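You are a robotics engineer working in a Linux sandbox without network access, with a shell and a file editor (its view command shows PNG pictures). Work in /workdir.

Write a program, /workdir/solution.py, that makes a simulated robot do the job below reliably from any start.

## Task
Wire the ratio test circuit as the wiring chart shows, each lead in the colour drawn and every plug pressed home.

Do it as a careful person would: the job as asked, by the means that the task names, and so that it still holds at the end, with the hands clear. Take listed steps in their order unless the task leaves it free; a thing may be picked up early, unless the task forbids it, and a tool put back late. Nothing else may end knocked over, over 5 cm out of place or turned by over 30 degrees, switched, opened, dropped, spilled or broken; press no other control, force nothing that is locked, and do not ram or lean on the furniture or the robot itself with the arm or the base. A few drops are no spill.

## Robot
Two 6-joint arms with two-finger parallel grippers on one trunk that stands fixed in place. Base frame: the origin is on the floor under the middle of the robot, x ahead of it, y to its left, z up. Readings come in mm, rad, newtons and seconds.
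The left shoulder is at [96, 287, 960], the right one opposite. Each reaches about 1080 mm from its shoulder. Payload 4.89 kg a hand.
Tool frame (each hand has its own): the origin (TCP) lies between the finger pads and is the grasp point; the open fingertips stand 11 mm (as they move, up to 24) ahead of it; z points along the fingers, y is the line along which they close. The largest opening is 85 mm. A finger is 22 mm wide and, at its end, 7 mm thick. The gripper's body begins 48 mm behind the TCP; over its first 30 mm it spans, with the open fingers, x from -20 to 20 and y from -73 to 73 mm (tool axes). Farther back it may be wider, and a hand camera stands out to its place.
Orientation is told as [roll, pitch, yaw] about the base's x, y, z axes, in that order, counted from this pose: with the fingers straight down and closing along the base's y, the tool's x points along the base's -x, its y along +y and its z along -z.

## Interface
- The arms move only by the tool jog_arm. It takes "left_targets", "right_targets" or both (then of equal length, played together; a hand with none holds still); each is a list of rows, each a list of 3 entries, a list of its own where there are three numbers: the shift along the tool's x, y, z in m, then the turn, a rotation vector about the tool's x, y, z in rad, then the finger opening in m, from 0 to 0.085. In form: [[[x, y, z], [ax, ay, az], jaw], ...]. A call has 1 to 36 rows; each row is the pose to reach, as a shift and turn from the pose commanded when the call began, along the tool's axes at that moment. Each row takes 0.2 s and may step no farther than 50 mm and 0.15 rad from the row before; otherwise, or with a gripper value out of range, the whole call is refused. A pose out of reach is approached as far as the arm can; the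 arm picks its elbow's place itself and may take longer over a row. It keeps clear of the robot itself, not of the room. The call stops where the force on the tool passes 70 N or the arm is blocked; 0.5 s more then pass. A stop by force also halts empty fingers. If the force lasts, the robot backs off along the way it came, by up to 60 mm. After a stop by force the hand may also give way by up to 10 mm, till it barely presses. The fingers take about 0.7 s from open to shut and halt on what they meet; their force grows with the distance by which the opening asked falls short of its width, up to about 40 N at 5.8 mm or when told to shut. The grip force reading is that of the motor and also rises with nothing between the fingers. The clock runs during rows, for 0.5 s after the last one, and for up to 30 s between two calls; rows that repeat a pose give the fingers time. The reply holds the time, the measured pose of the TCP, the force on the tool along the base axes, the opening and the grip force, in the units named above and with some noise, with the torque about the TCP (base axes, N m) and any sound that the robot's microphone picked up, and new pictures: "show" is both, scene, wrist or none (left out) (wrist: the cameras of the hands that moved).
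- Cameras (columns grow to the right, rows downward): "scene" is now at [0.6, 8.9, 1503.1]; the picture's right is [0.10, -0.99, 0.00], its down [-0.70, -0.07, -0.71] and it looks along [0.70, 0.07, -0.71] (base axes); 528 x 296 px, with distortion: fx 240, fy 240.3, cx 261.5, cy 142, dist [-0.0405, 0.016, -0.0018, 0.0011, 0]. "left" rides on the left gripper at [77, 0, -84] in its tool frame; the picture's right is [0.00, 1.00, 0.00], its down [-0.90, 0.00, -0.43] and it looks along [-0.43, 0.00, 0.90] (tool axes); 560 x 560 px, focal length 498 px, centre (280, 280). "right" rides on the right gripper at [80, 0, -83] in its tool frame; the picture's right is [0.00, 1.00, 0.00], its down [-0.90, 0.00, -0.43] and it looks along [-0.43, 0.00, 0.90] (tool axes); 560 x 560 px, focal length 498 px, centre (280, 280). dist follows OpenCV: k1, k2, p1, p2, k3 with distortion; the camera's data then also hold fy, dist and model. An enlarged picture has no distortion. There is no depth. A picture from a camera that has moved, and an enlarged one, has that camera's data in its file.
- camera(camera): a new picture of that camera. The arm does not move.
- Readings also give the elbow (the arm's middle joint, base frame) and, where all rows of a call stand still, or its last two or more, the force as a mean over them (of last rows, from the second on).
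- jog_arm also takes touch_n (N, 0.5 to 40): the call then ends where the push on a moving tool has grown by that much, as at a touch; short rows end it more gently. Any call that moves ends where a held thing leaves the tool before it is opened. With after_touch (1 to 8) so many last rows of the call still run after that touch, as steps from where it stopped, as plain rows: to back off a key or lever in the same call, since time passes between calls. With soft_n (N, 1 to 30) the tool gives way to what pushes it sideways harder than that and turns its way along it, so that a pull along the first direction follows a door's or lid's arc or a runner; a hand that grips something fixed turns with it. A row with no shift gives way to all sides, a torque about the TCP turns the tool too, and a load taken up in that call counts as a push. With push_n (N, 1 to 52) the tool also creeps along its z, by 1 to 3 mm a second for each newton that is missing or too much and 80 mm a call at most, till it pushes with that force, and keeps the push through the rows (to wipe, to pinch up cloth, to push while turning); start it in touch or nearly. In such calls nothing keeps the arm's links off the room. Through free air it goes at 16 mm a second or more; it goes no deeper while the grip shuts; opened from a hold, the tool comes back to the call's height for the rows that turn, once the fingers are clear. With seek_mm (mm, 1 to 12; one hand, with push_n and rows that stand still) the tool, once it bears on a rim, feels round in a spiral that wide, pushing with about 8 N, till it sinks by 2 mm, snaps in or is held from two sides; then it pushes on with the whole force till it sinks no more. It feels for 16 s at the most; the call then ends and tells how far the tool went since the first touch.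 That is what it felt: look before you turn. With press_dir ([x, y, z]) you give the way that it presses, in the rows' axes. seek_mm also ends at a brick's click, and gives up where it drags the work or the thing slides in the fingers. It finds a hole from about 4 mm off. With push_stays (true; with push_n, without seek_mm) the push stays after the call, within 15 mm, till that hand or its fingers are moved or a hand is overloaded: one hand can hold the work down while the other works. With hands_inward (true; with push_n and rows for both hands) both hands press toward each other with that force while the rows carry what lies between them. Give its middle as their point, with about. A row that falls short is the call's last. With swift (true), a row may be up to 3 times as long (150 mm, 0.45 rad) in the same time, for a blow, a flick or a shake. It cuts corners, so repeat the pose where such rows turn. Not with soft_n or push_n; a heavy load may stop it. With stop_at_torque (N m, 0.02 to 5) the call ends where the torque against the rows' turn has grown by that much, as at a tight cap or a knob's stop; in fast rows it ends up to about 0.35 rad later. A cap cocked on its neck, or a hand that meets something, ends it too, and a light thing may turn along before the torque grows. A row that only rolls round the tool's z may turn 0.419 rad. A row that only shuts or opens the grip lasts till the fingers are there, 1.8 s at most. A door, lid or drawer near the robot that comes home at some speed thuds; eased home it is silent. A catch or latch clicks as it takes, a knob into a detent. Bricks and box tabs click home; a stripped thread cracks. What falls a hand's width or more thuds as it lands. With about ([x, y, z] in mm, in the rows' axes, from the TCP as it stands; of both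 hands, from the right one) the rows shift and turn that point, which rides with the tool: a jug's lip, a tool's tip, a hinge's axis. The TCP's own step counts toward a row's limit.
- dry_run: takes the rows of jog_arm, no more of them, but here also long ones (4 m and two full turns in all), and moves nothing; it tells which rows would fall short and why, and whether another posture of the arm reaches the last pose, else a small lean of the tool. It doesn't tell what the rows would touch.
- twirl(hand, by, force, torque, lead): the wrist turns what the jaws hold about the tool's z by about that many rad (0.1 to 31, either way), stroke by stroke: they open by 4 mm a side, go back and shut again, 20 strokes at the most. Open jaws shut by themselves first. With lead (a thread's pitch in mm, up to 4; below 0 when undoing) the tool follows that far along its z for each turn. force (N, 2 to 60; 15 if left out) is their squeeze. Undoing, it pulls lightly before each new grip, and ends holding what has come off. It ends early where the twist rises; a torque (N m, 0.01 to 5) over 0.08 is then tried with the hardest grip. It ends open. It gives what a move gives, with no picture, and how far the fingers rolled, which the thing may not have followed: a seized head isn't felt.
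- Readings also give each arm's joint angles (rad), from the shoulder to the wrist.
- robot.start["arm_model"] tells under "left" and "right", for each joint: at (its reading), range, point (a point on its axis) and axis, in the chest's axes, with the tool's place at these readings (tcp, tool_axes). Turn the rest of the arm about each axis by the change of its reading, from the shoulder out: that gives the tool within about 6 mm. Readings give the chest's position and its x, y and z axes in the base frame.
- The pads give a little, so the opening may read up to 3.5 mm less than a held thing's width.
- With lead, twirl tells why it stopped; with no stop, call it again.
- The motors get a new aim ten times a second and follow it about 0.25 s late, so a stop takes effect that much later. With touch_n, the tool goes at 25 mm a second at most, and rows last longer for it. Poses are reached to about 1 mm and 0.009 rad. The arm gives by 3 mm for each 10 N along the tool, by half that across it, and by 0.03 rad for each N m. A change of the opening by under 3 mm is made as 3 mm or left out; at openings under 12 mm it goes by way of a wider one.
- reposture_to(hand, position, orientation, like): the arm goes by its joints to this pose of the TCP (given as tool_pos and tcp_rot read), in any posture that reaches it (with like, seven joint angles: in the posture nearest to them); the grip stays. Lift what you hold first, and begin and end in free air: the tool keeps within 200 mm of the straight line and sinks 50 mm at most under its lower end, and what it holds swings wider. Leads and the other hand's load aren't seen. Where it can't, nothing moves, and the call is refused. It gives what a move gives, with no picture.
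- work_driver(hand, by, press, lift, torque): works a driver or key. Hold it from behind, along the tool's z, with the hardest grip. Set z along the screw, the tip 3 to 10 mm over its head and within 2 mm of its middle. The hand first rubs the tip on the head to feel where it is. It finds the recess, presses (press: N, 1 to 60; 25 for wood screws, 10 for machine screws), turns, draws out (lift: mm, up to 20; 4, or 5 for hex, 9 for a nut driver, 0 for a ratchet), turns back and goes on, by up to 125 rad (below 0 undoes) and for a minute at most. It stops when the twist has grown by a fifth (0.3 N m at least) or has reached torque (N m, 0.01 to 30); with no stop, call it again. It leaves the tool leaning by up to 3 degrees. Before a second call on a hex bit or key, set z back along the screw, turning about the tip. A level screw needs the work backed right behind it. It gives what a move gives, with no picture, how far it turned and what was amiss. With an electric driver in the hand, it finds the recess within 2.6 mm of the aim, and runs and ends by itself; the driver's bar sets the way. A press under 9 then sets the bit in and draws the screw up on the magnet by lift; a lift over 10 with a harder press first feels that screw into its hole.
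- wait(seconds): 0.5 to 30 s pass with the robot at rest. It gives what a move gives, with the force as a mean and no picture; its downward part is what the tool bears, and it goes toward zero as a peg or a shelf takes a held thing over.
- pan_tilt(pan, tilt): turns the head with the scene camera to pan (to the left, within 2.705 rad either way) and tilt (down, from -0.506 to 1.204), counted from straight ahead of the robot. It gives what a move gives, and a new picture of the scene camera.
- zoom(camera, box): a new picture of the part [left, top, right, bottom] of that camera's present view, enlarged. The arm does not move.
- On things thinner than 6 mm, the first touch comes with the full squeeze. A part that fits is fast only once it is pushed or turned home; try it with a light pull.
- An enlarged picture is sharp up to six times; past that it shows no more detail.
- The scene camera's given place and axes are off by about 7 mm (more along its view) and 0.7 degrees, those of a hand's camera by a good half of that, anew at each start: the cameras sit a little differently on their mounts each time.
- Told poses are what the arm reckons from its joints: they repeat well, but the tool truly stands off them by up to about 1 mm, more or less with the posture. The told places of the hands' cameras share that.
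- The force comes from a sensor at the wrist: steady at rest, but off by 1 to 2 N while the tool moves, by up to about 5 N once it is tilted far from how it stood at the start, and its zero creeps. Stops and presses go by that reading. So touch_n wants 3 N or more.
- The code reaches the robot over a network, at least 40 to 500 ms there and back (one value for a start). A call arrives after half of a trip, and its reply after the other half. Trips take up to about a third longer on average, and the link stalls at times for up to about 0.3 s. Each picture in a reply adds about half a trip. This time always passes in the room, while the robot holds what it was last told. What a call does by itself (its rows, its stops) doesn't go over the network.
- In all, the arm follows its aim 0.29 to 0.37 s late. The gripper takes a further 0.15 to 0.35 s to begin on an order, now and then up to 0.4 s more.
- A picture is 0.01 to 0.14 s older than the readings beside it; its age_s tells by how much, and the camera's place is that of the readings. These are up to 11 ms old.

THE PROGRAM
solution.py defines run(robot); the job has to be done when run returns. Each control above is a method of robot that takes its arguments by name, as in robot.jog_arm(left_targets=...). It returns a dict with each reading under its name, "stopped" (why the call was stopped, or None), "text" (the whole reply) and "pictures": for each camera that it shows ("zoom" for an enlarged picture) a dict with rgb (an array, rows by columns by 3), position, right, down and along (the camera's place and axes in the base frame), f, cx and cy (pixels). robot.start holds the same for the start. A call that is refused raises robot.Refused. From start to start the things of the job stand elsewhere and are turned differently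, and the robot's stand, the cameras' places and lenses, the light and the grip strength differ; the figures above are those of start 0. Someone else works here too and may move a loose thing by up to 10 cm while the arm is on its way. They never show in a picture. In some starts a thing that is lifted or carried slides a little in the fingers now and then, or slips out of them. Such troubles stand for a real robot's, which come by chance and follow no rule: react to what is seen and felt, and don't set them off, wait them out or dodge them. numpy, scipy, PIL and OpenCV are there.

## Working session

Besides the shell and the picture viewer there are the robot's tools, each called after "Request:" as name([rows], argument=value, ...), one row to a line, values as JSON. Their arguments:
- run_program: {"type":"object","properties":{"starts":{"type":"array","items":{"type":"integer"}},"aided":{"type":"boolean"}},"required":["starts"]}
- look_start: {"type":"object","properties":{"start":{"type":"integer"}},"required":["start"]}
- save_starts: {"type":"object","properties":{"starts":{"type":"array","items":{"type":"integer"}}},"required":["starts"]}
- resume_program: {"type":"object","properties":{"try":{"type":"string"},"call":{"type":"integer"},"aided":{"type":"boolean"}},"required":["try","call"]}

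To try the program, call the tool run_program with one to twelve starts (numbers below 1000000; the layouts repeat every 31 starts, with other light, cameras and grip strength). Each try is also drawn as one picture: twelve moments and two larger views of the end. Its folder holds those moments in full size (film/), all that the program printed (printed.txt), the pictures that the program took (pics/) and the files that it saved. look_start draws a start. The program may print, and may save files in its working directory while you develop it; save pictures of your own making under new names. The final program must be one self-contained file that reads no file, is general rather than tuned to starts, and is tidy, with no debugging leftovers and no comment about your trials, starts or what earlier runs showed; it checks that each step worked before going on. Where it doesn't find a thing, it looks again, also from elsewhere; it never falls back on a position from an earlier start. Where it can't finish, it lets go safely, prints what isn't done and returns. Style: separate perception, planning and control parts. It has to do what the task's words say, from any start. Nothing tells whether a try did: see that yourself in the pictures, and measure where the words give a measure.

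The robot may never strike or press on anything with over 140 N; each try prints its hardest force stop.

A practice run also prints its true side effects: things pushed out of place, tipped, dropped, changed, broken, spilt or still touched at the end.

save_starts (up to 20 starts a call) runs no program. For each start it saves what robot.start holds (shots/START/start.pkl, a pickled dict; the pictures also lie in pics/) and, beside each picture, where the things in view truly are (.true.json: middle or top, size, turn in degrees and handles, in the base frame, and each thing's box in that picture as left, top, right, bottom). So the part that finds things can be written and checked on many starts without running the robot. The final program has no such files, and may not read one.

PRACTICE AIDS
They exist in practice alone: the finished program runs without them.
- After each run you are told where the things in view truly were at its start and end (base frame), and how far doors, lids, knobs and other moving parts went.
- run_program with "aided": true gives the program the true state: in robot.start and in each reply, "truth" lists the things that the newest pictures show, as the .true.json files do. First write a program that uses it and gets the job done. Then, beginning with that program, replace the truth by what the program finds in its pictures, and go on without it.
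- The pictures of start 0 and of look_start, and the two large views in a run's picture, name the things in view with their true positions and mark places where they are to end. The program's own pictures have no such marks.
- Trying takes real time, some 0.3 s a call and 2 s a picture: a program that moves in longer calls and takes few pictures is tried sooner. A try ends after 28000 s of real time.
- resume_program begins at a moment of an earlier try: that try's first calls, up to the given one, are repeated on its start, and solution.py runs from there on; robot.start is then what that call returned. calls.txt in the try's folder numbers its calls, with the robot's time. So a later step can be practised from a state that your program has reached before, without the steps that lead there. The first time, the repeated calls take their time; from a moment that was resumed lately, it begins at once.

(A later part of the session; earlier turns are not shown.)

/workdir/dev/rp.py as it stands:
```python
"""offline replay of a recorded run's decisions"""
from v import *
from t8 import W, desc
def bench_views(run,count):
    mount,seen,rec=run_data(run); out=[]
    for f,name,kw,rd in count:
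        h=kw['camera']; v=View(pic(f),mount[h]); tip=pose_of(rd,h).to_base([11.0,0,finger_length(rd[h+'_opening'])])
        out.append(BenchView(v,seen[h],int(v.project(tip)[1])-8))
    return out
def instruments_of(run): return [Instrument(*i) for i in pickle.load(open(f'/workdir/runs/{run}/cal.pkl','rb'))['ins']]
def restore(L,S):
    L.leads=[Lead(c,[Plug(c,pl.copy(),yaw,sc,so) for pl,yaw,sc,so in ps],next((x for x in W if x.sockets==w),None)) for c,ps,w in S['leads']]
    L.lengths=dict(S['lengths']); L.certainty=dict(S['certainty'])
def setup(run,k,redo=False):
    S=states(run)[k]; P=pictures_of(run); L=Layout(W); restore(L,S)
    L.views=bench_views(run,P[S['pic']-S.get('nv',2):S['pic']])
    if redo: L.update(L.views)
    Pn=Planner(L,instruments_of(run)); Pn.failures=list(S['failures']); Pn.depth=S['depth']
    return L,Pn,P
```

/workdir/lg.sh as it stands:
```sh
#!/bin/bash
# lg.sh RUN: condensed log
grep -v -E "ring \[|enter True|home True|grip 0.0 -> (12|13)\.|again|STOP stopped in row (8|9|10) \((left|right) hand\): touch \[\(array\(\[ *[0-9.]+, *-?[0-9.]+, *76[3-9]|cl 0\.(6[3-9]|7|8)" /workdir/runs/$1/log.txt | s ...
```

View /workdir/tmp/v.png

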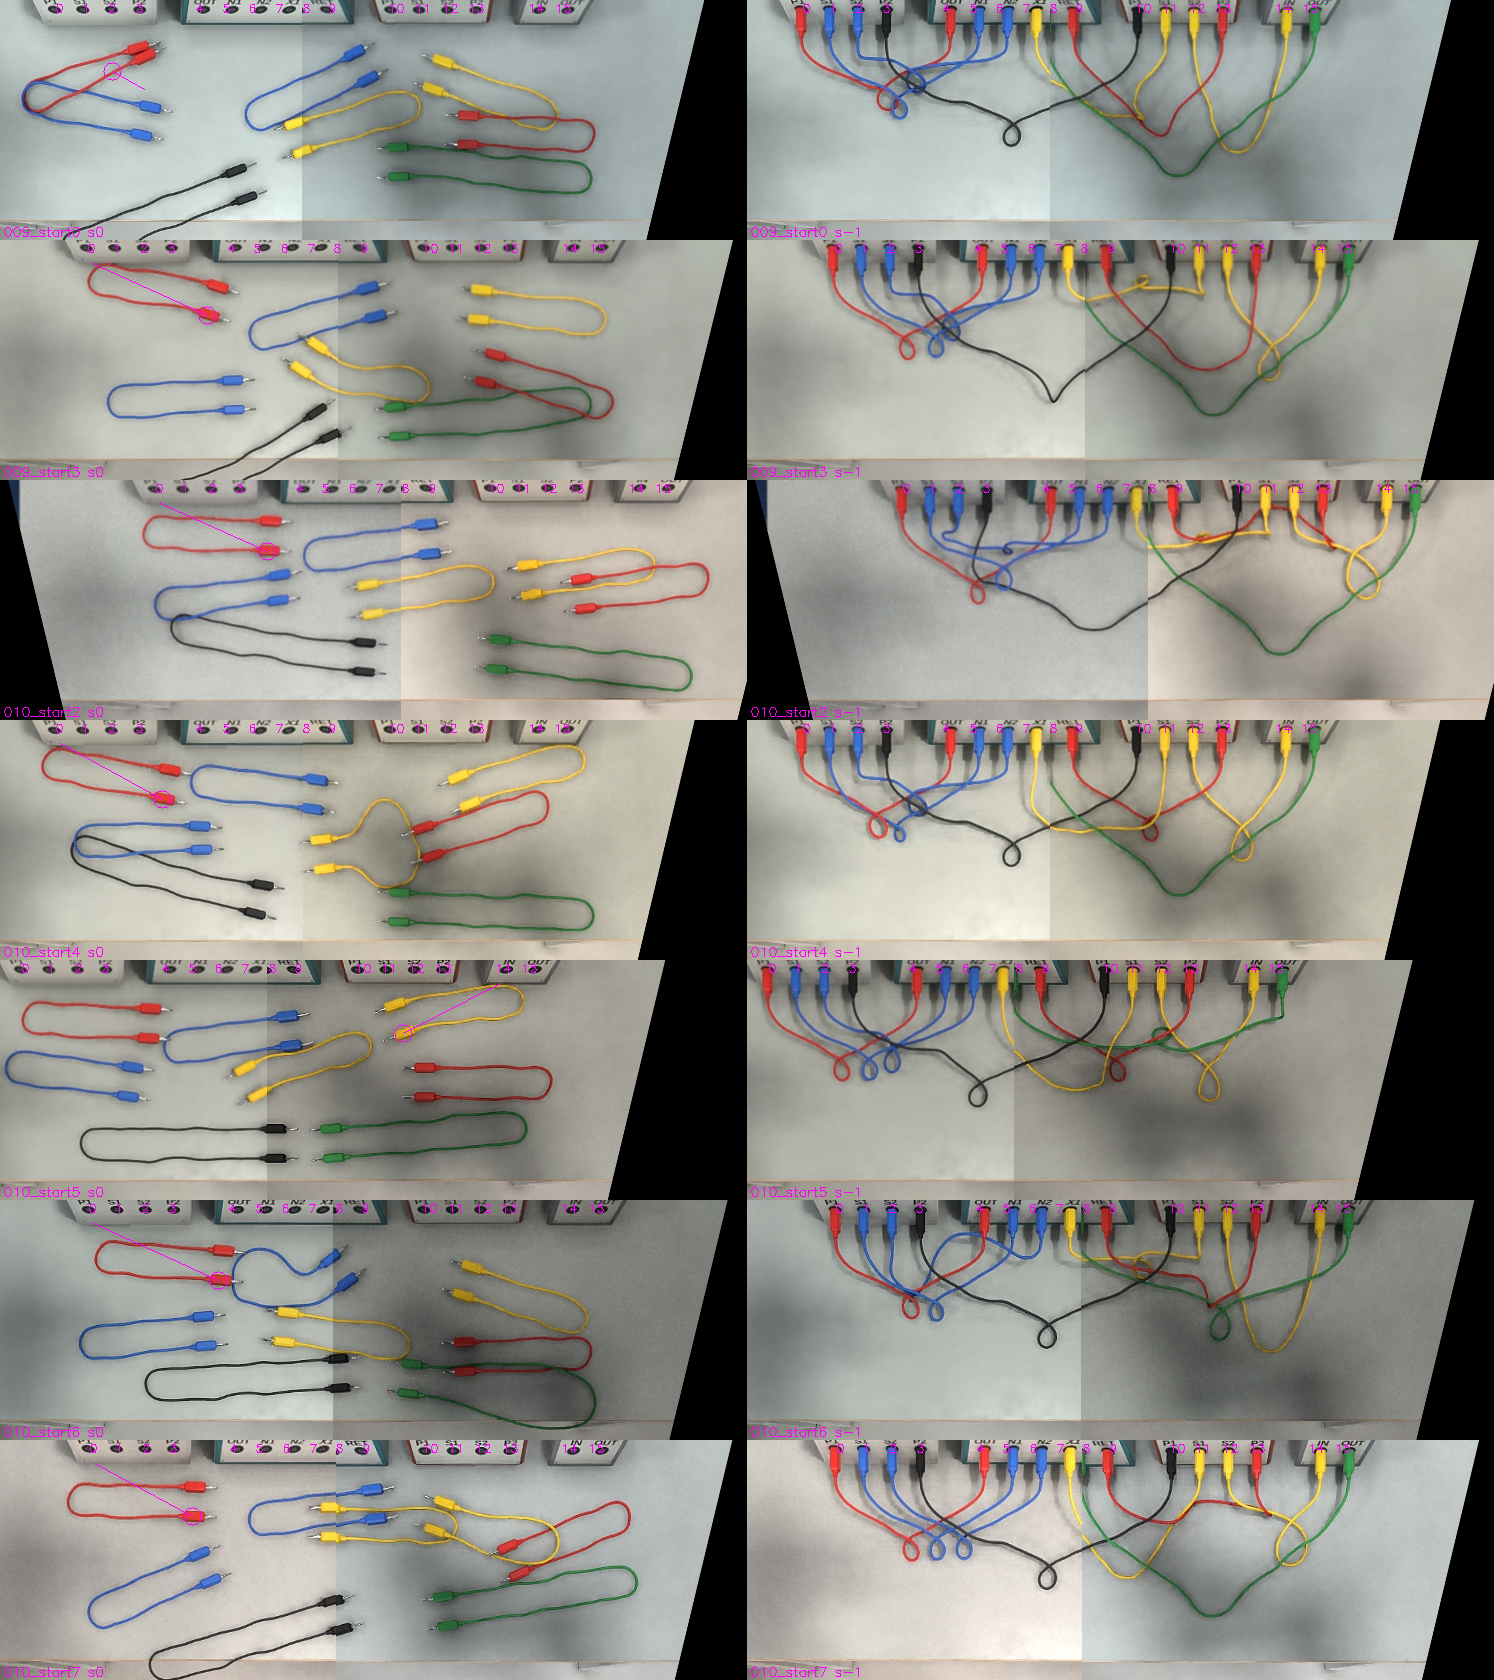

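```bash
cd /workdir && ./lg.sh 010_start2 | grep -v " IN " | cut -c1-150; ls runs/010_start2/film
```

```text
[45 p30] STEP 0 red@[793. 157.] left sock 0 cost 3.0 [body c0.0 x-18 o24 t10 y-92 z27] 0.1s n 0 16 {'red': 78, 'yel': 79, 'blu': 73}
[64 p34] STEP 1 red@[793. 250.] left sock 4 cost 0.0 [body c0.0 x-18 o24 t10 y-67 z27] 0.0s n 1 16 {}
[83 p38] STEP 2 blue@[789. -86.] right sock 6 cost 3.0 [body c0.0 x-18 o24 t10 y-82 z27] 0.2s n 2 16 {}
[102 p42] STEP 3 blue@[812. -47.] left sock 2 cost 3.5 [body c3.5 x-18 o19 t10 r12 y-61 z31] 0.0s n 3 16 {}
[111 p44] hold [-17.8 -0.6 28. ] tilt 9.7 cl 0.57 exp [-17.7 0. 27.2]
[121 p46] STEP 4 yellow@[ 771. -231.] right sock 12 cost 0.0 [body c0.0 x-18 o24 t10 y99 z27] 0.0s n 4 16 {}
[141 p50] STEP 5 yellow@[ 726. -236.] right sock 14 cost 0.0 [body c0.0 x-18 o24 t10 y81 z27] 0.0s n 5 16 {}
[161 p54] STEP 6 blue@[736. 148.] left shift [-20. -35.] tw 0 cost 12.3 [end c3.1 x-45 o22 t0 y-69 z26] 2.0s n 6 16 {}
[167 p55] grip 0.0 -> 1.9
[175 p57] STEP 7 blue@[716. 114.] left sock 1 cost 0.0 [body c0.0 x-18 o24 t10 y-69 z27] 0.1s n 6 16 {}
[183 p58] STOP row 12 (left hand): the held thing left the tool [(([772.7, 262.5, 834.5]), ([-0.4, -0.5, -0.9]), 0.0)]
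[183 p58] >> blue plug: it slipped out
[188 p60] STEP 8 blue@[797. 219.] left sock 1 cost 9.4 [body c9.4 x-24 o27 t10 y15 z30 sl29] 0.3s n 6 16 {}
[190 p61] >> blue plug: it is no longer there
[193 p63] STEP 9 blue@[756. 142.] left sock 5 cost 13.8 [body c6.8 x-18 o20 t10 y-74 z30] 0.3s n 6 16 {}
[195 p64] >> blue plug: there is no room for the fingers
[198 p66] STEP 10 blue@[757. 142.] left shift [ -0. -55.] tw 0 cost 12.9 [end c3.0 x13 o22 t0 y-74 z26] 1.8s n 6 16 {}
[200 p67] >> blue plug: there is no room for the fingers
[203 p69] STEP 11 red@[ 749. -309.] right sock 9 cost 3.0 [body c0.0 x-18 o24 t10 y93 z27] 0.1s n 6 16 {}
[222 p73] STEP 12 red@[ 659. -285.] right sock 13 cost 0.0 [body c0.0 x-18 o24 t10 y155 z27] 0.0s n 7 16 {}
[241 p77] STEP 13 yellow@[699. 3.] left sock 7 cost 0.0 [body c0.0 x-18 o24 t10 y100 z27] 0.0s n 8 16 {}
[261 p81] STEP 14 yellow@[811. 43.] left shift [-53. -14.] tw 0 cost 12.9 [end c3.2 x-45 o22 t0 y54 z26] 0.8s n 9 16 {}
[267 p82] grip 0.0 -> 2.4
[275 p84] STEP 15 yellow@[736. 49.] right sock 11 cost 0.0 [body c0.0 x-18 o24 t10 y105 z27] 0.0s n 9 16 {}
[294 p88] STEP 16 green@[ 616. -185.] right sock 8 cost 0.0 [body c0.0 x-18 o24 t10 y84 z27] 0.0s n 10 16 {}
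[314 p92] STEP 17 green@[ 721. -205.] right sock 15 cost 0.0 [body c0.0 x-18 o24 t10 y-8 z27] 0.0s n 11 16 {}
[333 p96] STEP 18 black@[612. 16.] right sock 10 cost 0.0 [body c0.0 x-18 o24 t10 y-96 z27] 0.0s n 12 16 {}
[353 p100] STEP 19 black@[722. -22.] left sock 3 cost 0.0 [body c0.0 x-18 o24 t10 y-126 z27] 0.0s n 13 16 {}
[376 p106] STEP 20 blue@[778. 201.] left sock 1 cost 8.3 [body c3.0 x-18 o24 t10 y33 z30] 0.1s n 14 16 {}
[381 p107] STOP row 6 (left hand): touch [(([771. , 197.8, 772.2]), ([-0.1, 0.3, 0.8]), 23.6)]
[384 p107] STOP row 5 (left hand): touch [(([777.9, 252.8, 835.2]), ([ 0.9, -4.2, -3.1]), 12.8)]
[385 p107] STOP row 2 (left hand): touch [(([777.7, 257.3, 835.1]), ([ 1.3, -5.6, -3.9]), 12.8)]
[386 p107] STOP row 2 (left hand): touch [(([779. , 261.4, 834.9]), ([ 2.1, -7.5, -4.7]), 12.8)]
[388 p107] STOP row 2 (left hand): touch [(([774.1, 261. , 832.3]), ([ 3.1, -6.9, -4.5]), 12.8)]
[389 p107] STOP row 2 (left hand): touch [(([771.8, 261.4, 831.3]), ([ 4.7, -9.5, -5.7]), 12.8)]
[390 p107] STOP row 1 (left hand): touch [(([771.4, 261.7, 831.4]), ([ 4.8, -10.5, -6.5]), 12.8)]
[390 p107] >> blue plug: it is caught on something
[391 p107] STOP row 8 (left hand): touch [(([771.1, 265. , 806. ]), ([ 0. , -1.7, -0.6]), 12.8)]
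[393 p107] STOP row 5 (left hand): the force on the tool passed its limit at 80 N (the readings are from after the stop) [(([771.3, 255.9, 886.2]), ([
[396 p109] STEP 21 blue@[787. 254.] left sock 5 cost 7.4 [body c4.4 x-18 o24 t10 y27 z30] 0.1s n 14 16 {}
[398 p110] >> blue plug: it is no longer there
[401 p112] STEP 22 blue@[787. 253.] left shift [-49. 49.] tw 0 cost 14.2 [body c4.5 x-30 o22 t0 y27 z29] 1.1s n 14 16 {}
[415 p115] STEP 23 blue@[723. 305.] left sock 5 cost 3.0 [body c0.0 x-18 o24 t10 y108 z27] 0.2s n 14 16 {}
[436 p119] STEP 24 blue@[776. 195.] left shift [-97. -26.] tw 0 cost 15.2 [cord c1.9 x-79 arc40 o16 t4 y82 z25] 0.9s n 15 16 {}
[441 p120] STOP row 9 (left hand): touch [(([761. , 131.2, 765.1]), ([0. , 0. , 0.6]), 16.3)]
[443 p120] grip 0.0 -> 2.4
[451 p122] STEP 25 blue@[684. 162.] left sock 1 cost 0.0 [body c0.0 x-18 o24 t10 y90 z27] 0.0s n 15 16 {}
[457 p123] grip 0.0 -> 17.6
[458 p123] >> blue plug: the fingers shut to 17.6 mm
[462 p125] STEP 26 blue@[685. 163.] left sock 1 cost 8.0 [body c8.0 x-18 o24 t10 y87 z27] 0.1s n 15 16 {}
[471 p127] hold [-18.4 -0. 24.9] tilt 10.0 cl 0.62 exp [-17.7 -0. 23.6]
[483 p129] END
00_0s.png
01_27s.png
02_70s.png
03_114s.png
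04_170s.png
05_245s.png
06_351s.png
07_489s.png
08_684s.png
09_803s.png
10_944s.png
11_1090s.png
```

```bash
cd /workdir && cat src/25_held.py
```

```text
# ======================================================================================
# Perception: the plug between the fingers, and the socket ahead of it
# ======================================================================================

@dataclass
class Hold:
    """How a plug sits in the hand: its front face in the tool frame, and the hand's tilt that levels it."""
    place: np.ndarray
    tilt: float
    clarity: float = 0.0


def plug_edges():
    """The straight edges of a plug that its hand's camera sees from behind and above, with weights."""
    h, flat, back = BODY_HALF, BODY_HALF - CHAMFER, -BODY_LENGTH
    front, rear = -CHAMFER, back + CHAMFER
    half = (((front, 0, h), (front, flat, h), 1.5), ((front, flat, h), (front, h, flat), 1.2),
            ((rear, 0, h), (rear, flat, h), 1.0), ((back, 0, flat), (back, flat, flat), 0.7),
            ((rear, flat, h), (rear + 13, flat, h), 0.7), ((front - 13, flat, h), (front, flat, h), 0.7),
            ((rear, flat, h), (back, flat, flat), 0.4),
            ((rear, h, -flat), (rear, h, flat), 1.0), ((rear, h, -flat), (back, flat, -flat), 1.0),
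            ((back - 3.5, RELIEF_RADII[0], 0), (-TAIL_END, RELIEF_RADII[1], 0), 0.6))
    ends = np.array([edge[:2] for edge in half], float)
    return np.vstack([ends, ends * (1, -1, 1)]), np.tile([edge[2] for edge in half], 2)


def fit_hold(view, pose, expected):
    """Fits the plug's edges to a picture of the hand that holds it, starting from the expected hold."""
    ends, weights = plug_edges()
    image = np.sqrt(view.rgb.astype(np.float32) + 8)
    level = Pose(pose.pos, 0.0, expected.tilt).axes
    middle = expected.place @ level.T - (BODY_LENGTH / 2, 0, 0)
    ray = unit(middle - (view.pos - pose.pos) @ pose.axes @ level.T)
    ways = np.array([(-ray[2], 0, ray[0]), (ray[0], 0, ray[2]), (0, 1, 0)])
    shares = np.linspace(0.15, 0.85, 6)[:, None]

    def in_tool(states, points):
        """A state is the shift across the line of sight, along it and sideways, the pitch and the skew."""
        turns = Rotation.from_euler("yz", states[:, 3:] * (-DEG, DEG)).as_matrix()
        moved = (points + (BODY_LENGTH / 2, 0, 0)) @ turns.transpose(0, 2, 1)
        return (moved + (middle + states[:, :3] @ ways)[:, None]) @ level

    def scores(states, smooth, reach):
        a, b = np.moveaxis(view.project(pose.to_base(in_tool(states, ends.reshape(-1, 3))))
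                           .reshape(len(states), -1, 2, 1, 2), 2, 0)
        normal = (b - a)[..., ::-1] * (1, -1)
        normal *= reach / np.linalg.norm(normal, axis=-1, keepdims=True)
        points = a + shares * (b - a)
        one, other = (sample(smooth, (points + side * normal).reshape(len(states), -1, 2)) for side in (1, -1))
        contrast = np.linalg.norm((one - other).reshape(len(states), len(ends), -1, 3).mean(2), axis=2)
        return (contrast / (contrast + 1.0)) @ weights / weights.sum()

    coarse, fine = (cv2.GaussianBlur(image, (0, 0), sigma) for sigma in (1.8, 0.9))
    states = np.array(list(itertools.product(np.arange(-9, 9, 0.5), np.arange(-9, 10, 3), (-0.8, -0.27, 0.27, 0.8),
                                             np.arange(-21, 22, 3), (0.0,))))
    values = scores(states, coarse, 3.0)
    steps = np.array(list(itertools.product((-1, 0, 1), repeat=5))) * (0.2, 1.2, 0.2, 1.2, 1.0)
    fits = []
    for _ in range(6):
        state = states[values.argmax()]
        values[np.all(np.abs(states - state) <= (0.6, 6, 2, 3, 1), 1)] = 0
        for size in (1, 1, 1, 0.5, 0.5, 0.5, 0.25, 0.25, 0.12):
            near = scores(state + size * steps, *((coarse, 2.0) if size == 1 else (fine, 1.3)))
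            state = state + size * steps[near.argmax()]
        fits.append((near.max(), state))
    clarity, state = max(fits, key=lambda fit: fit[0])
    tip = in_tool(state[None], np.array([[PIN_LENGTH, 0, 0]]))[0, 0]
    tilt = expected.tilt - state[3] * DEG
    return Hold(tip - PIN_LENGTH * Pose(tip, 0.0, tilt).axes[0], tilt, clarity)


def find_ring(view, place, yaw, reach=5.0):
    """Where the bright ring round an empty socket's hole is, near a place on the panel; None if it isn't."""
    t = np.arange(24) * math.pi / 12
    frame = np.array([heading(yaw + math.pi / 2), UP])
    shifts = patch((-reach, reach), (-reach, reach), 0.15)
    grey = np.sqrt(cv2.GaussianBlur(brightness(view.rgb), (0, 0), 0.8) + 8)
    inside, ring, outside = (sample(grey, view.project(
        place + (shifts[:, None] + radius * np.column_stack([np.cos(t), np.sin(t)])) @ frame))
        for radius in (SOCKET_RING - 1.0, SOCKET_RING, SOCKET_RING + 1.2))
    contrast = np.sort(ring - np.maximum(inside, outside), 1)[:, 2:-6].mean(1)
    return place + shifts[contrast.argmax()] @ frame if contrast.max() > 0.8 else None


def shows_colour(view, pose, hold, colour):
    """Whether the plug in the hand has that colour."""
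    body = patch((-BODY_LENGTH - 6, -CHAMFER - 1), (-2.5, 2.5), 1.0)
    points = np.column_stack([body, np.where(body[:, 0] < -BODY_LENGTH, RELIEF_RADII[1], BODY_HALF - 1)])
    pixels = view.project(pose.to_base(hold.place + points @ Pose(hold.place, 0.0, hold.tilt).axes))
    rgb = sample(balanced(view.rgb, view.rgb), pixels[None])[0]
    tint = chroma(rgb).mean() / (rgb.mean() + 15)
    if abs(tint) < 0.17:
        return colour == "black"
    return colour == min(HUES, key=lambda c: abs(wrap(np.angle(tint) - HUES[c][0])))
```

```bash
cd /workdir/dev && python3 top.py 2 010_start2 6 7 8 11 20 21 23 24 25 -1; python3 - <<'E'
import pickle,numpy as np
np.set_printoptions(precision=1,suppress=True)
r=pickle.load(open('/workdir/runs/010_start2/rec.pkl','rb'))
for n in range(380,396):
    name,kw,rd=r[n]
    print(n,name,{k:(len(v) if 'targets' in k else v) for k,v in kw.items()},np.array(rd.get('left_tool_pos',0)),np.array(rd.get('left_contact_force',0)),rd.get('left_opening'),np.array(rd.get('left_ft_torque',0)),(rd.get('stopped') or '')[:150])
E
```

```text
380 jog_arm {'left_targets': 4, 'touch_n': 6} [771.2 198.1 788.3] [ 0.4 -0.6  0.5] 23.6 [ 0.1 -0.   0. ] 
381 jog_arm {'left_targets': 6, 'touch_n': 5} [771.  197.8 772.2] [-0.1  0.3  0.8] 23.6 [ 0. -0.  0.] stopped in row 6 (left hand): the force on the tool changed by as much as was asked; the commanded pose now lies on the row's line, as far along as th
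382 jog_arm {'left_targets': 2} [771.1 197.7 772.2] [-0.1 -0.4 -0.1] 13.2 [ 0.  -0.1  0. ] 
383 jog_arm {'left_targets': 8, 'touch_n': 8.0} [770.8 197.5 831.9] [ 0.1 -0.2 -3.6] 13.2 [-0.  0. -0.] 
384 jog_arm {'left_targets': 13, 'touch_n': 8.0} [777.9 252.8 835.2] [ 0.9 -4.2 -3.1] 12.8 [-0.   0.1 -0.1] stopped in row 5 (left hand): the force on the tool changed by as much as was asked; the commanded pose now lies on the row's line, as far along as th
385 jog_arm {'left_targets': 9, 'touch_n': 8.0} [777.7 257.3 835.1] [ 1.3 -5.6 -3.9] 12.8 [-0.   0.  -0.1] stopped in row 2 (left hand): the force on the tool changed by as much as was asked; the commanded pose now lies on the row's line, as far along as th
386 jog_arm {'left_targets': 9, 'touch_n': 8.0} [779.  261.4 834.9] [ 2.1 -7.5 -4.7] 12.8 [-0.   0.  -0.1] stopped in row 2 (left hand): the force on the tool changed by as much as was asked; the commanded pose now lies on the row's line, as far along as th
387 jog_arm {'left_targets': 1, 'touch_n': 8.0} [777.5 261.9 833.3] [ 2.1 -7.7 -4.7] 12.8 [ 0.   0.  -0.1] 
388 jog_arm {'left_targets': 8, 'touch_n': 8.0} [774.1 261.  832.3] [ 3.1 -6.9 -4.5] 12.8 [-0.1  0.  -0.1] stopped in row 2 (left hand): the force on the tool changed by as much as was asked; the commanded pose now lies on the row's line, as far along as th
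389 jog_arm {'left_targets': 8, 'touch_n': 8.0} [771.8 261.4 831.3] [ 4.7 -9.5 -5.7] 12.8 [-0.   0.  -0.1] stopped in row 2 (left hand): the force on the tool changed by as much as was asked; the commanded pose now lies on the row's line, as far along as th
390 jog_arm {'left_targets': 7, 'touch_n': 8.0} [771.4 261.7 831.4] [  4.8 -10.5  -6.5] 12.8 [-0.  -0.  -0.1] stopped in row 1 (left hand): the force on the tool changed by as much as was asked; the commanded pose now lies on the row's line, as far along as th
391 jog_arm {'left_targets': 13, 'touch_n': 4} [771.1 265.  806. ] [ 0.  -1.7 -0.6] 12.8 [-0.  -0.1  0. ] stopped in row 8 (left hand): the force on the tool changed by as much as was asked; the commanded pose now lies on the row's line, as far along as th
392 jog_arm {'left_targets': 2} [771.3 265.7 805. ] [ 0.2 -1.7 -0.4] 19.9 [0.1 0.  0. ] 
393 jog_arm {'left_targets': 5} [771.3 255.9 886.2] [-1.8  0.   2. ] 34.0 [ 0.  -0.2 -0. ] stopped in row 5 (left hand): the force on the tool passed its limit at 80 N (the readings are from after the stop); the commanded pose is now the mea
394 jog_arm {'left_targets': 9, 'right_targets': 9} [ 614.3  178.3 1225.2] [ 0.1 -0.3 -0.7] 85.2 [0.1 0.  0. ] 
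395 camera {'camera': 'left'} 0 0 None 0 
```

View /workdir/tmp/v.png

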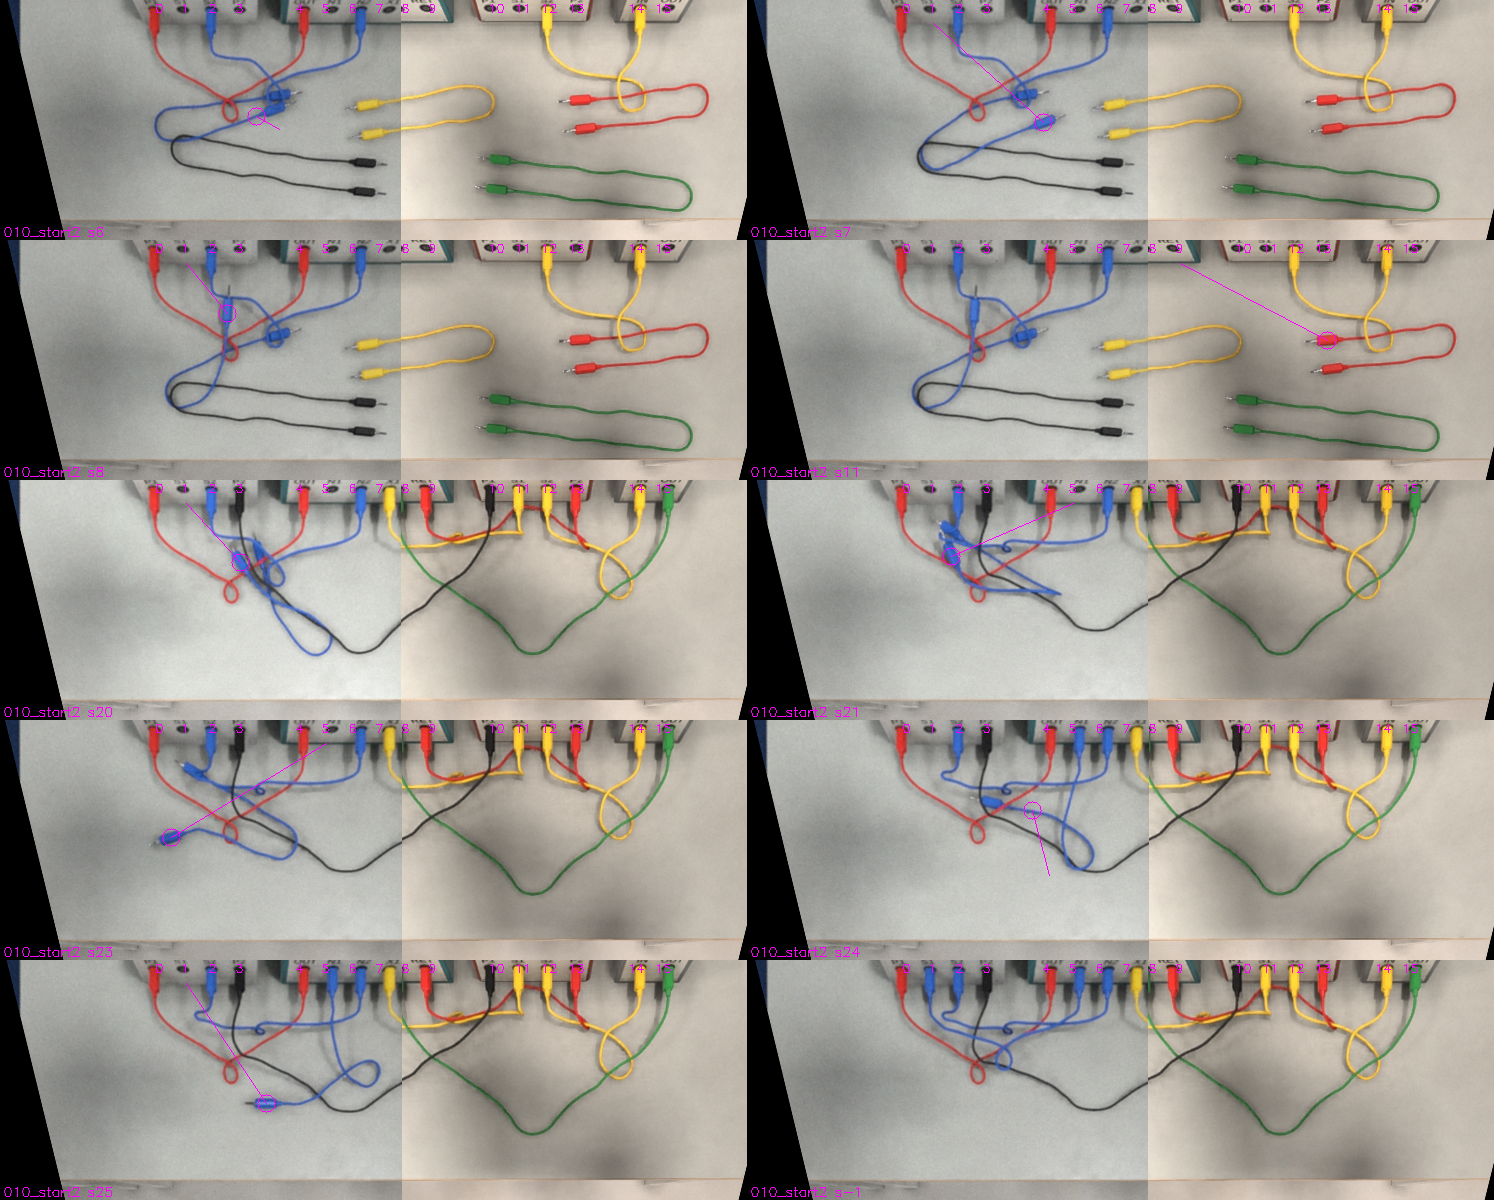

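```bash
cd /workdir && for r in 009_start0 009_start3 010_start4 010_start5 010_start6 010_start7; do echo == $r; ./lg.sh $r | grep -v -E " IN |sock [0-9]+ cost [0-9]\.[0-9] \[body c[0-3]\.|END" | sed -E 's/ [0-9.]+s n .*//' | cut -c1-130; done
```

```text
== 009_start0
[27 p18] STEP 0 red@[814. 342.] left shift [-28. -48.] tw 0 cost 14.5 [cord c1.6 x-69 arc30 o16 t4 y-61 z24]
[32 p19] STOP row 9 (left hand): the force on the tool changed by as much as was asked; the commanded pose now lies on the row's l
[34 p19] grip 0.0 -> 2.7
[127 p39] hold [-20.6 -0.6 26.5] tilt 9.6 cl 0.62 exp [-20.7 0. 26. ]
[175 p49] STEP 8 yellow@[816. 189.] left shift [-100. 57.] tw 0 cost 16.6 [cord c1.4 x-129 arc90 o16 t4 y42 z24]
[180 p50] STOP row 9 (left hand): the force on the tool changed by as much as was asked; the commanded pose now lies on the row's 
[182 p50] grip 0.0 -> 2.7
[199 p54] hold [-32.5 -0.1 25.2] tilt -10.5 cl 0.49 exp [-17.7 -0. 26.8]
[202 p54] >> yellow plug: it can't be made out between the fingers
[226 p60] STEP 11 blue@[696. 344.] left shift [-39. 10.] tw 0 cost 13.4 [cord c1.8 x-71 arc30 o16 t4 y75 z24]
[231 p61] STOP row 9 (left hand): the force on the tool changed by as much as was asked; the commanded pose now lies on the row's 
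[233 p61] grip 0.0 -> 3.2
[279 p71] STEP 14 red@[ 698. -134.] right shift [28. 48.] tw 0 cost 17.0 [cord c3.6 x-70 arc30 o12 t4 y87 z25]
[281 p72] >> red plug: there is no room for the fingers
[284 p74] STEP 15 red@[ 698. -135.] right shift [ -34. -126.] tw 0 cost 19.4 [cord c2.0 x-130 arc90 o16 t4 y85 z24]
[289 p75] STOP row 9 (right hand): the force on the tool changed by as much as was asked; the commanded pose now lies on the row's
[291 p75] grip 0.0 -> 2.4
[294 p75] STOP row 5 (right hand): the force on the tool changed by as much as was asked; the commanded pose now lies on the row's
[341 p86] >> red plug: it is no longer there
[344 p88] STEP 19 red@[ 676. -263.] right sock 13 cost 14.3 [body c11.3 x-21 o24 t10 y78 z29]
[353 p90] hold [-22.3 2.1 26.1] tilt 11.5 cl 0.51 exp [-20.7 -0. 27.3]
[356 p90] STOP row 5 (right hand): the force on the tool changed by as much as was asked; the commanded pose now lies on the row's
[356 p90] >> red plug: it can't be made out between the fingers
[357 p90] STOP row 2 (right hand): the force on the tool changed by as much as was asked; the commanded pose now lies on the row's
[362 p92] STEP 20 red@[ 817. -176.] right shift [-92. 92.] tw 0 cost 15.2 [cord c1.1 x-78 arc40 o16 t4 y5 z24]
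[367 p93] STOP row 9 (right hand): the force on the tool changed by as much as was asked; the commanded pose now lies on the row's
[369 p93] grip 0.0 -> 4.8
== 009_start3
[201 p54] STEP 9 red@[ 782. -162.] right sock 13 cost 9.3 [body c9.3 x-24 o27 t10 y-26 z30 sl25]
[240 p62] STEP 11 green@[712. -81.] right sock 15 cost 4.7 [body c4.7 x-18 o24 t10 y90 z30]
[248 p63] STOP row 11 (right hand): the force on the tool changed by as much as was asked; the commanded pose now lies on the row'
[248 p63] >> green plug: it caught on something or slipped
[254 p65] STEP 12 green@[ 754. -263.] right sock 15 cost 5.0 [body c5.0 x-18 o24 t10 y-34 z30]
[263 p67] hold [-17.9 -0.5 26.4] tilt 13.0 cl 0.56 exp [-17.7 0. 26.8]
[266 p67] >> green plug: it can't be made out between the fingers
[280 p71] hold [-16.9 -0.4 22.3] tilt 10.5 cl 0.62 exp [-17.7 0. 23.6]
== 010_start4
== 010_start5
[124 p46] STEP 4 blue@[814. 127.] left sock 6 cost 4.2 [body c4.2 x-21 o19 t10 r12 y-82 z30]
[133 p48] hold [-22.9 -0.5 28. ] tilt 9.8 cl 0.59 exp [-20.5 -0. 27.2]
[185 p59] >> blue plug: there is no room for the fingers
[188 p61] STEP 8 blue@[737. 354.] left sock 5 cost 11.1 [body c11.1 x-18 o24 t10 y-99 z30]
[190 p62] >> blue plug: there is no room for the fingers
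[193 p64] STEP 9 blue@[737. 355.] left shift [-24. -6.] tw 0 cost 12.9 [body c3.9 x-30 o22 t0 y-97 z29]
[198 p65] STOP row 5 (left hand): touch [(([744.3, 380.9, 779.2]), ([0.3, 0.5, 0.7]), 12.5)]
[198 p65] >> blue plug: the fingers did not get down beside it
[202 p67] STEP 10 blue@[739. 364.] left sock 5 cost 9.1 [body c9.1 x-24 o27 t10 y-75 z30 sl21]
[204 p68] >> blue plug: there is no room for the fingers
[207 p70] STEP 11 blue@[739. 354.] left shift [-24. -6.] tw 0 cost 13.2 [body c4.3 x-9 o22 t0 y-91 z29]
[212 p71] STOP row 5 (left hand): touch [(([743.8, 382.7, 779. ]), ([-0.2, 0.2, 0.8]), 12.5)]
[212 p71] >> blue plug: the fingers did not get down beside it
[235 p77] STEP 13 red@[798. -37.] left sock 9 cost 4.2 [body c4.2 x-21 o19 t10 r-12 y66 z30]
[255 p81] STEP 14 blue@[738. 353.] left shift [-24. -6.] tw 0 cost 13.1 [body c4.3 x-9 o22 t0 y-93 z29]
[327 p96] STEP 18 yellow@[827. 249.] left shift [-85. 0.] tw 0 cost 16.1 [cord c3.4 x-69 arc30 o16 t22 y37 z27]
[329 p97] >> yellow plug: there is no room for the fingers
[332 p99] STEP 19 yellow@[827. 249.] left shift [-97. 26.] tw 0 cost 17.7 [cord c1.0 x-143 arc110 o16 t4 y31 z25]
[337 p100] STOP row 9 (left hand): touch [(([729.2, 160. , 765.2]), ([ 0.2, -0.3, 0.8]), 16.4)]
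[339 p100] grip 0.0 -> 3.1
[347 p102] STEP 20 yellow@[782. 168.] left sock 11 cost 5.2 [body c5.2 x-18 o24 t10 y-3 z30]
[356 p104] hold [-17. 1.7 29.3] tilt 28.0 cl 0.48 exp [-17.7 0. 23.6]
[358 p104] STOP row 3 (left hand): touch [(([806.1, -7.1, 832.7]), ([ 0.1, 0.1, -0.7]), 13.3)]
[359 p104] STOP row 2 (left hand): touch [(([807.5, -6.5, 832.6]), ([-0.1, 0.2, -0.5]), 13.3)]
[360 p104] STOP row 2 (left hand): touch [(([808.5, -5.9, 832.1]), ([ 0.4, 0.5, -0.2]), 13.3)]
[360 p104] >> yellow plug: it is caught on something
== 010_start6
[59 p24] >> red plug: it sits badly in the fingers
[254 p66] STEP 12 red@[607. -8.] right shift [100. 0.] tw 0 cost 11.2 [body c0.7 x-9 o22 t0 y118 z25]
[315 p79] hold [-17. 0.1 26.9] tilt 25.6 cl 0.60 exp [-17.7 -0. 26.8]
[319 p79] >> green plug: it can't be made out between the fingers
[323 p81] STEP 16 green@[794. 25.] right shift [-145. -39.] tw 0 cost 18.3 [cord c2.0 x-147 arc110 o16 t4 y66 z24]
[325 p82] >> green plug: there is no room for the fingers
[328 p84] STEP 17 green@[795. 24.] right shift [-106. -106.] tw 0 cost 22.1 [cord c1.6 x-259 arc240 o16 t4 y-62 z24]
[335 p85] grip 0.0 -> 2.4
[337 p85] STOP row 6 (right hand): touch [(([ 689. , -261.2, 830.8]), ([ 5.6, -2.6, -2.5]), 2.4)]
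[338 p85] STOP row 2 (right hand): touch [(([ 684.6, -270.7, 831.4]), ([ 6.8, -2.6, -4. ]), 2.4)]
[339 p85] STOP row 2 (right hand): touch [(([ 680.9, -277.8, 830.9]), ([ 8.8, -2.9, -4. ]), 2.4)]
[339 p85] >> green plug: it is caught on something
== 010_start7
[67 p26] STEP 2 blue@[781. -5.] left sock 2 cost 9.5 [body c4.4 x-18 o24 t10 y-82 z29]
[95 p32] hold [-17.3 -0.2 26.3] tilt 10.2 cl 0.59 exp [-17.7 0. 27.2]
[105 p34] STEP 4 yellow@[764. -91.] right sock 14 cost 7.5 [body c4.5 x-18 o24 t10 y69 z29]
[107 p35] >> yellow plug: there is no room for the fingers
[110 p37] STEP 5 yellow@[ 805. -106.] right sock 12 cost 8.4 [body c8.4 x-18 o27 t10 y50 z29]
[129 p41] STEP 6 yellow@[764. -91.] right sock 14 cost 12.6 [body c12.6 x-18 o24 t10 y69 z29]
[131 p42] >> yellow plug: there is no room for the fingers
[134 p44] STEP 7 yellow@[763. -91.] right shift [-60. 60.] tw 0 cost 13.3 [end c3.2 x13 o22 t0 y69 z25]
[140 p45] grip 0.0 -> 4.0
[176 p53] hold [-18.1 -0.1 26.7] tilt 9.7 cl 0.61 exp [-17.7 -0. 25.5]
[207 p59] STEP 11 red@[ 735. -201.] right sock 9 cost 8.4 [body c5.4 x-16 o24 t10 y106 z29]
[226 p63] STEP 12 red@[ 640. -154.] right sock 13 cost 11.3 [body c11.3 x-24 o27 t10 y138 z29]
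[265 p71] STEP 14 blue@[730. 258.] left sock 5 cost 7.7 [body c7.7 x-24 o24 t10 y-69 z29 sl14]
[324 p83] STEP 17 green@[ 608. -113.] right shift [ 60. -60.] tw 0 cost 17.7 [cord c1.7 x-129 arc90 o16 t4 y-71 z24]
[331 p84] grip 0.0 -> 3.2
[359 p90] STEP 19 green@[773. -92.] right shift [-39. -39.] tw 0 cost 12.4 [cord c0.6 x-58 arc20 o16 t4 y7 z24]
[364 p91] STOP row 9 (right hand): touch [(([730. , -98.7, 764.2]), ([ 0.3, -0.9, 0.1]), 16.4)]
[366 p91] grip 0.0 -> 2.9
[383 p95] hold [-18.6 -0. 23.8] tilt 9.9 cl 0.60 exp [-17.7 -0. 23.6]
```

```bash
cd /workdir && grep -n -B4 -A2 "sits badly" runs/010_start6/log.txt runs/010_start1/log.txt | cut -c1-170; cd dev; python3 top.py 2 010_start5 7 14 17 18 20 21 010_start6 11 12 15 16 17 18
```

```text
runs/010_start6/log.txt-9-[46 t87 p22] STEP 1 red@[787. 340.] left sock 4 cost 0.0 [body c0.0 x-18 arc0 o24 t10 r0 y-69 z26 sl0] 0.0s n 1 16 {}
runs/010_start6/log.txt-10-[48 t92 p23]    again red@[786. 340.] left sock 4 cost 0.0 [body c1.2 x-16 arc0 o24 t10 r0 y-72 z26 sl0]
runs/010_start6/log.txt-11-[52 t103 p23]    grip 0.0 -> 13.2
runs/010_start6/log.txt-12-[55 t116 p24]    hold [-14.1   0.2  22.7] tilt 10.0 cl 0.77 exp [-15.3   0.   23.2]
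runs/010_start6/log.txt:13:[59 t128 p24] >> red plug: it sits badly in the fingers
runs/010_start6/log.txt-14-[63 t132 p26] STEP 2 red@[802. 267.] left sock 4 cost 0.0 [body c0.0 x-18 arc0 o24 t10 r0 y-38 z26 sl0] 0.0s n 1 16 {}
runs/010_start6/log.txt-15-[65 t138 p27]    again red@[800. 268.] left sock 4 cost 0.0 [body c2.3 x-18 arc0 o24 t10 r0 y-39 z29 sl0]
--
runs/010_start1/log.txt-120-[362 t820 p95] STEP 22 red@[613. 349.] left sock 4 cost 0.0 [body c0.0 x-18 arc0 o24 t10 r0 y111 z27 sl0] 0.0s n 9 16 {}
runs/010_start1/log.txt-121-[364 t827 p96]    again red@[613. 347.] left sock 4 cost 0.0 [body c0.0 x-18 arc0 o24 t10 r0 y108 z27 sl0]
runs/010_start1/log.txt-122-[368 t838 p96]    grip 0.0 -> 13.2
runs/010_start1/log.txt-123-[371 t854 p97]    hold [-18.7  -0.5  24.8] tilt 28.4 cl 0.65 exp [-17.7   0.   23.6]
runs/010_start1/log.txt:124:[375 t865 p97] >> red plug: it sits badly in the fingers
runs/010_start1/log.txt-125-[379 t869 p99] STEP 23 red@[712. 200.] left sock 4 cost 0.2 [body c0.2 x-18 arc0 o24 t10 r0 y130 z27 sl0] 0.0s n 9 16 {}
runs/010_start1/log.txt-126-[381 t875 p100]    again red@[712. 201.] left sock 4 cost 0.2 [body c1.1 x-18 arc0 o20 t10 r0 y130 z27 sl0]
```

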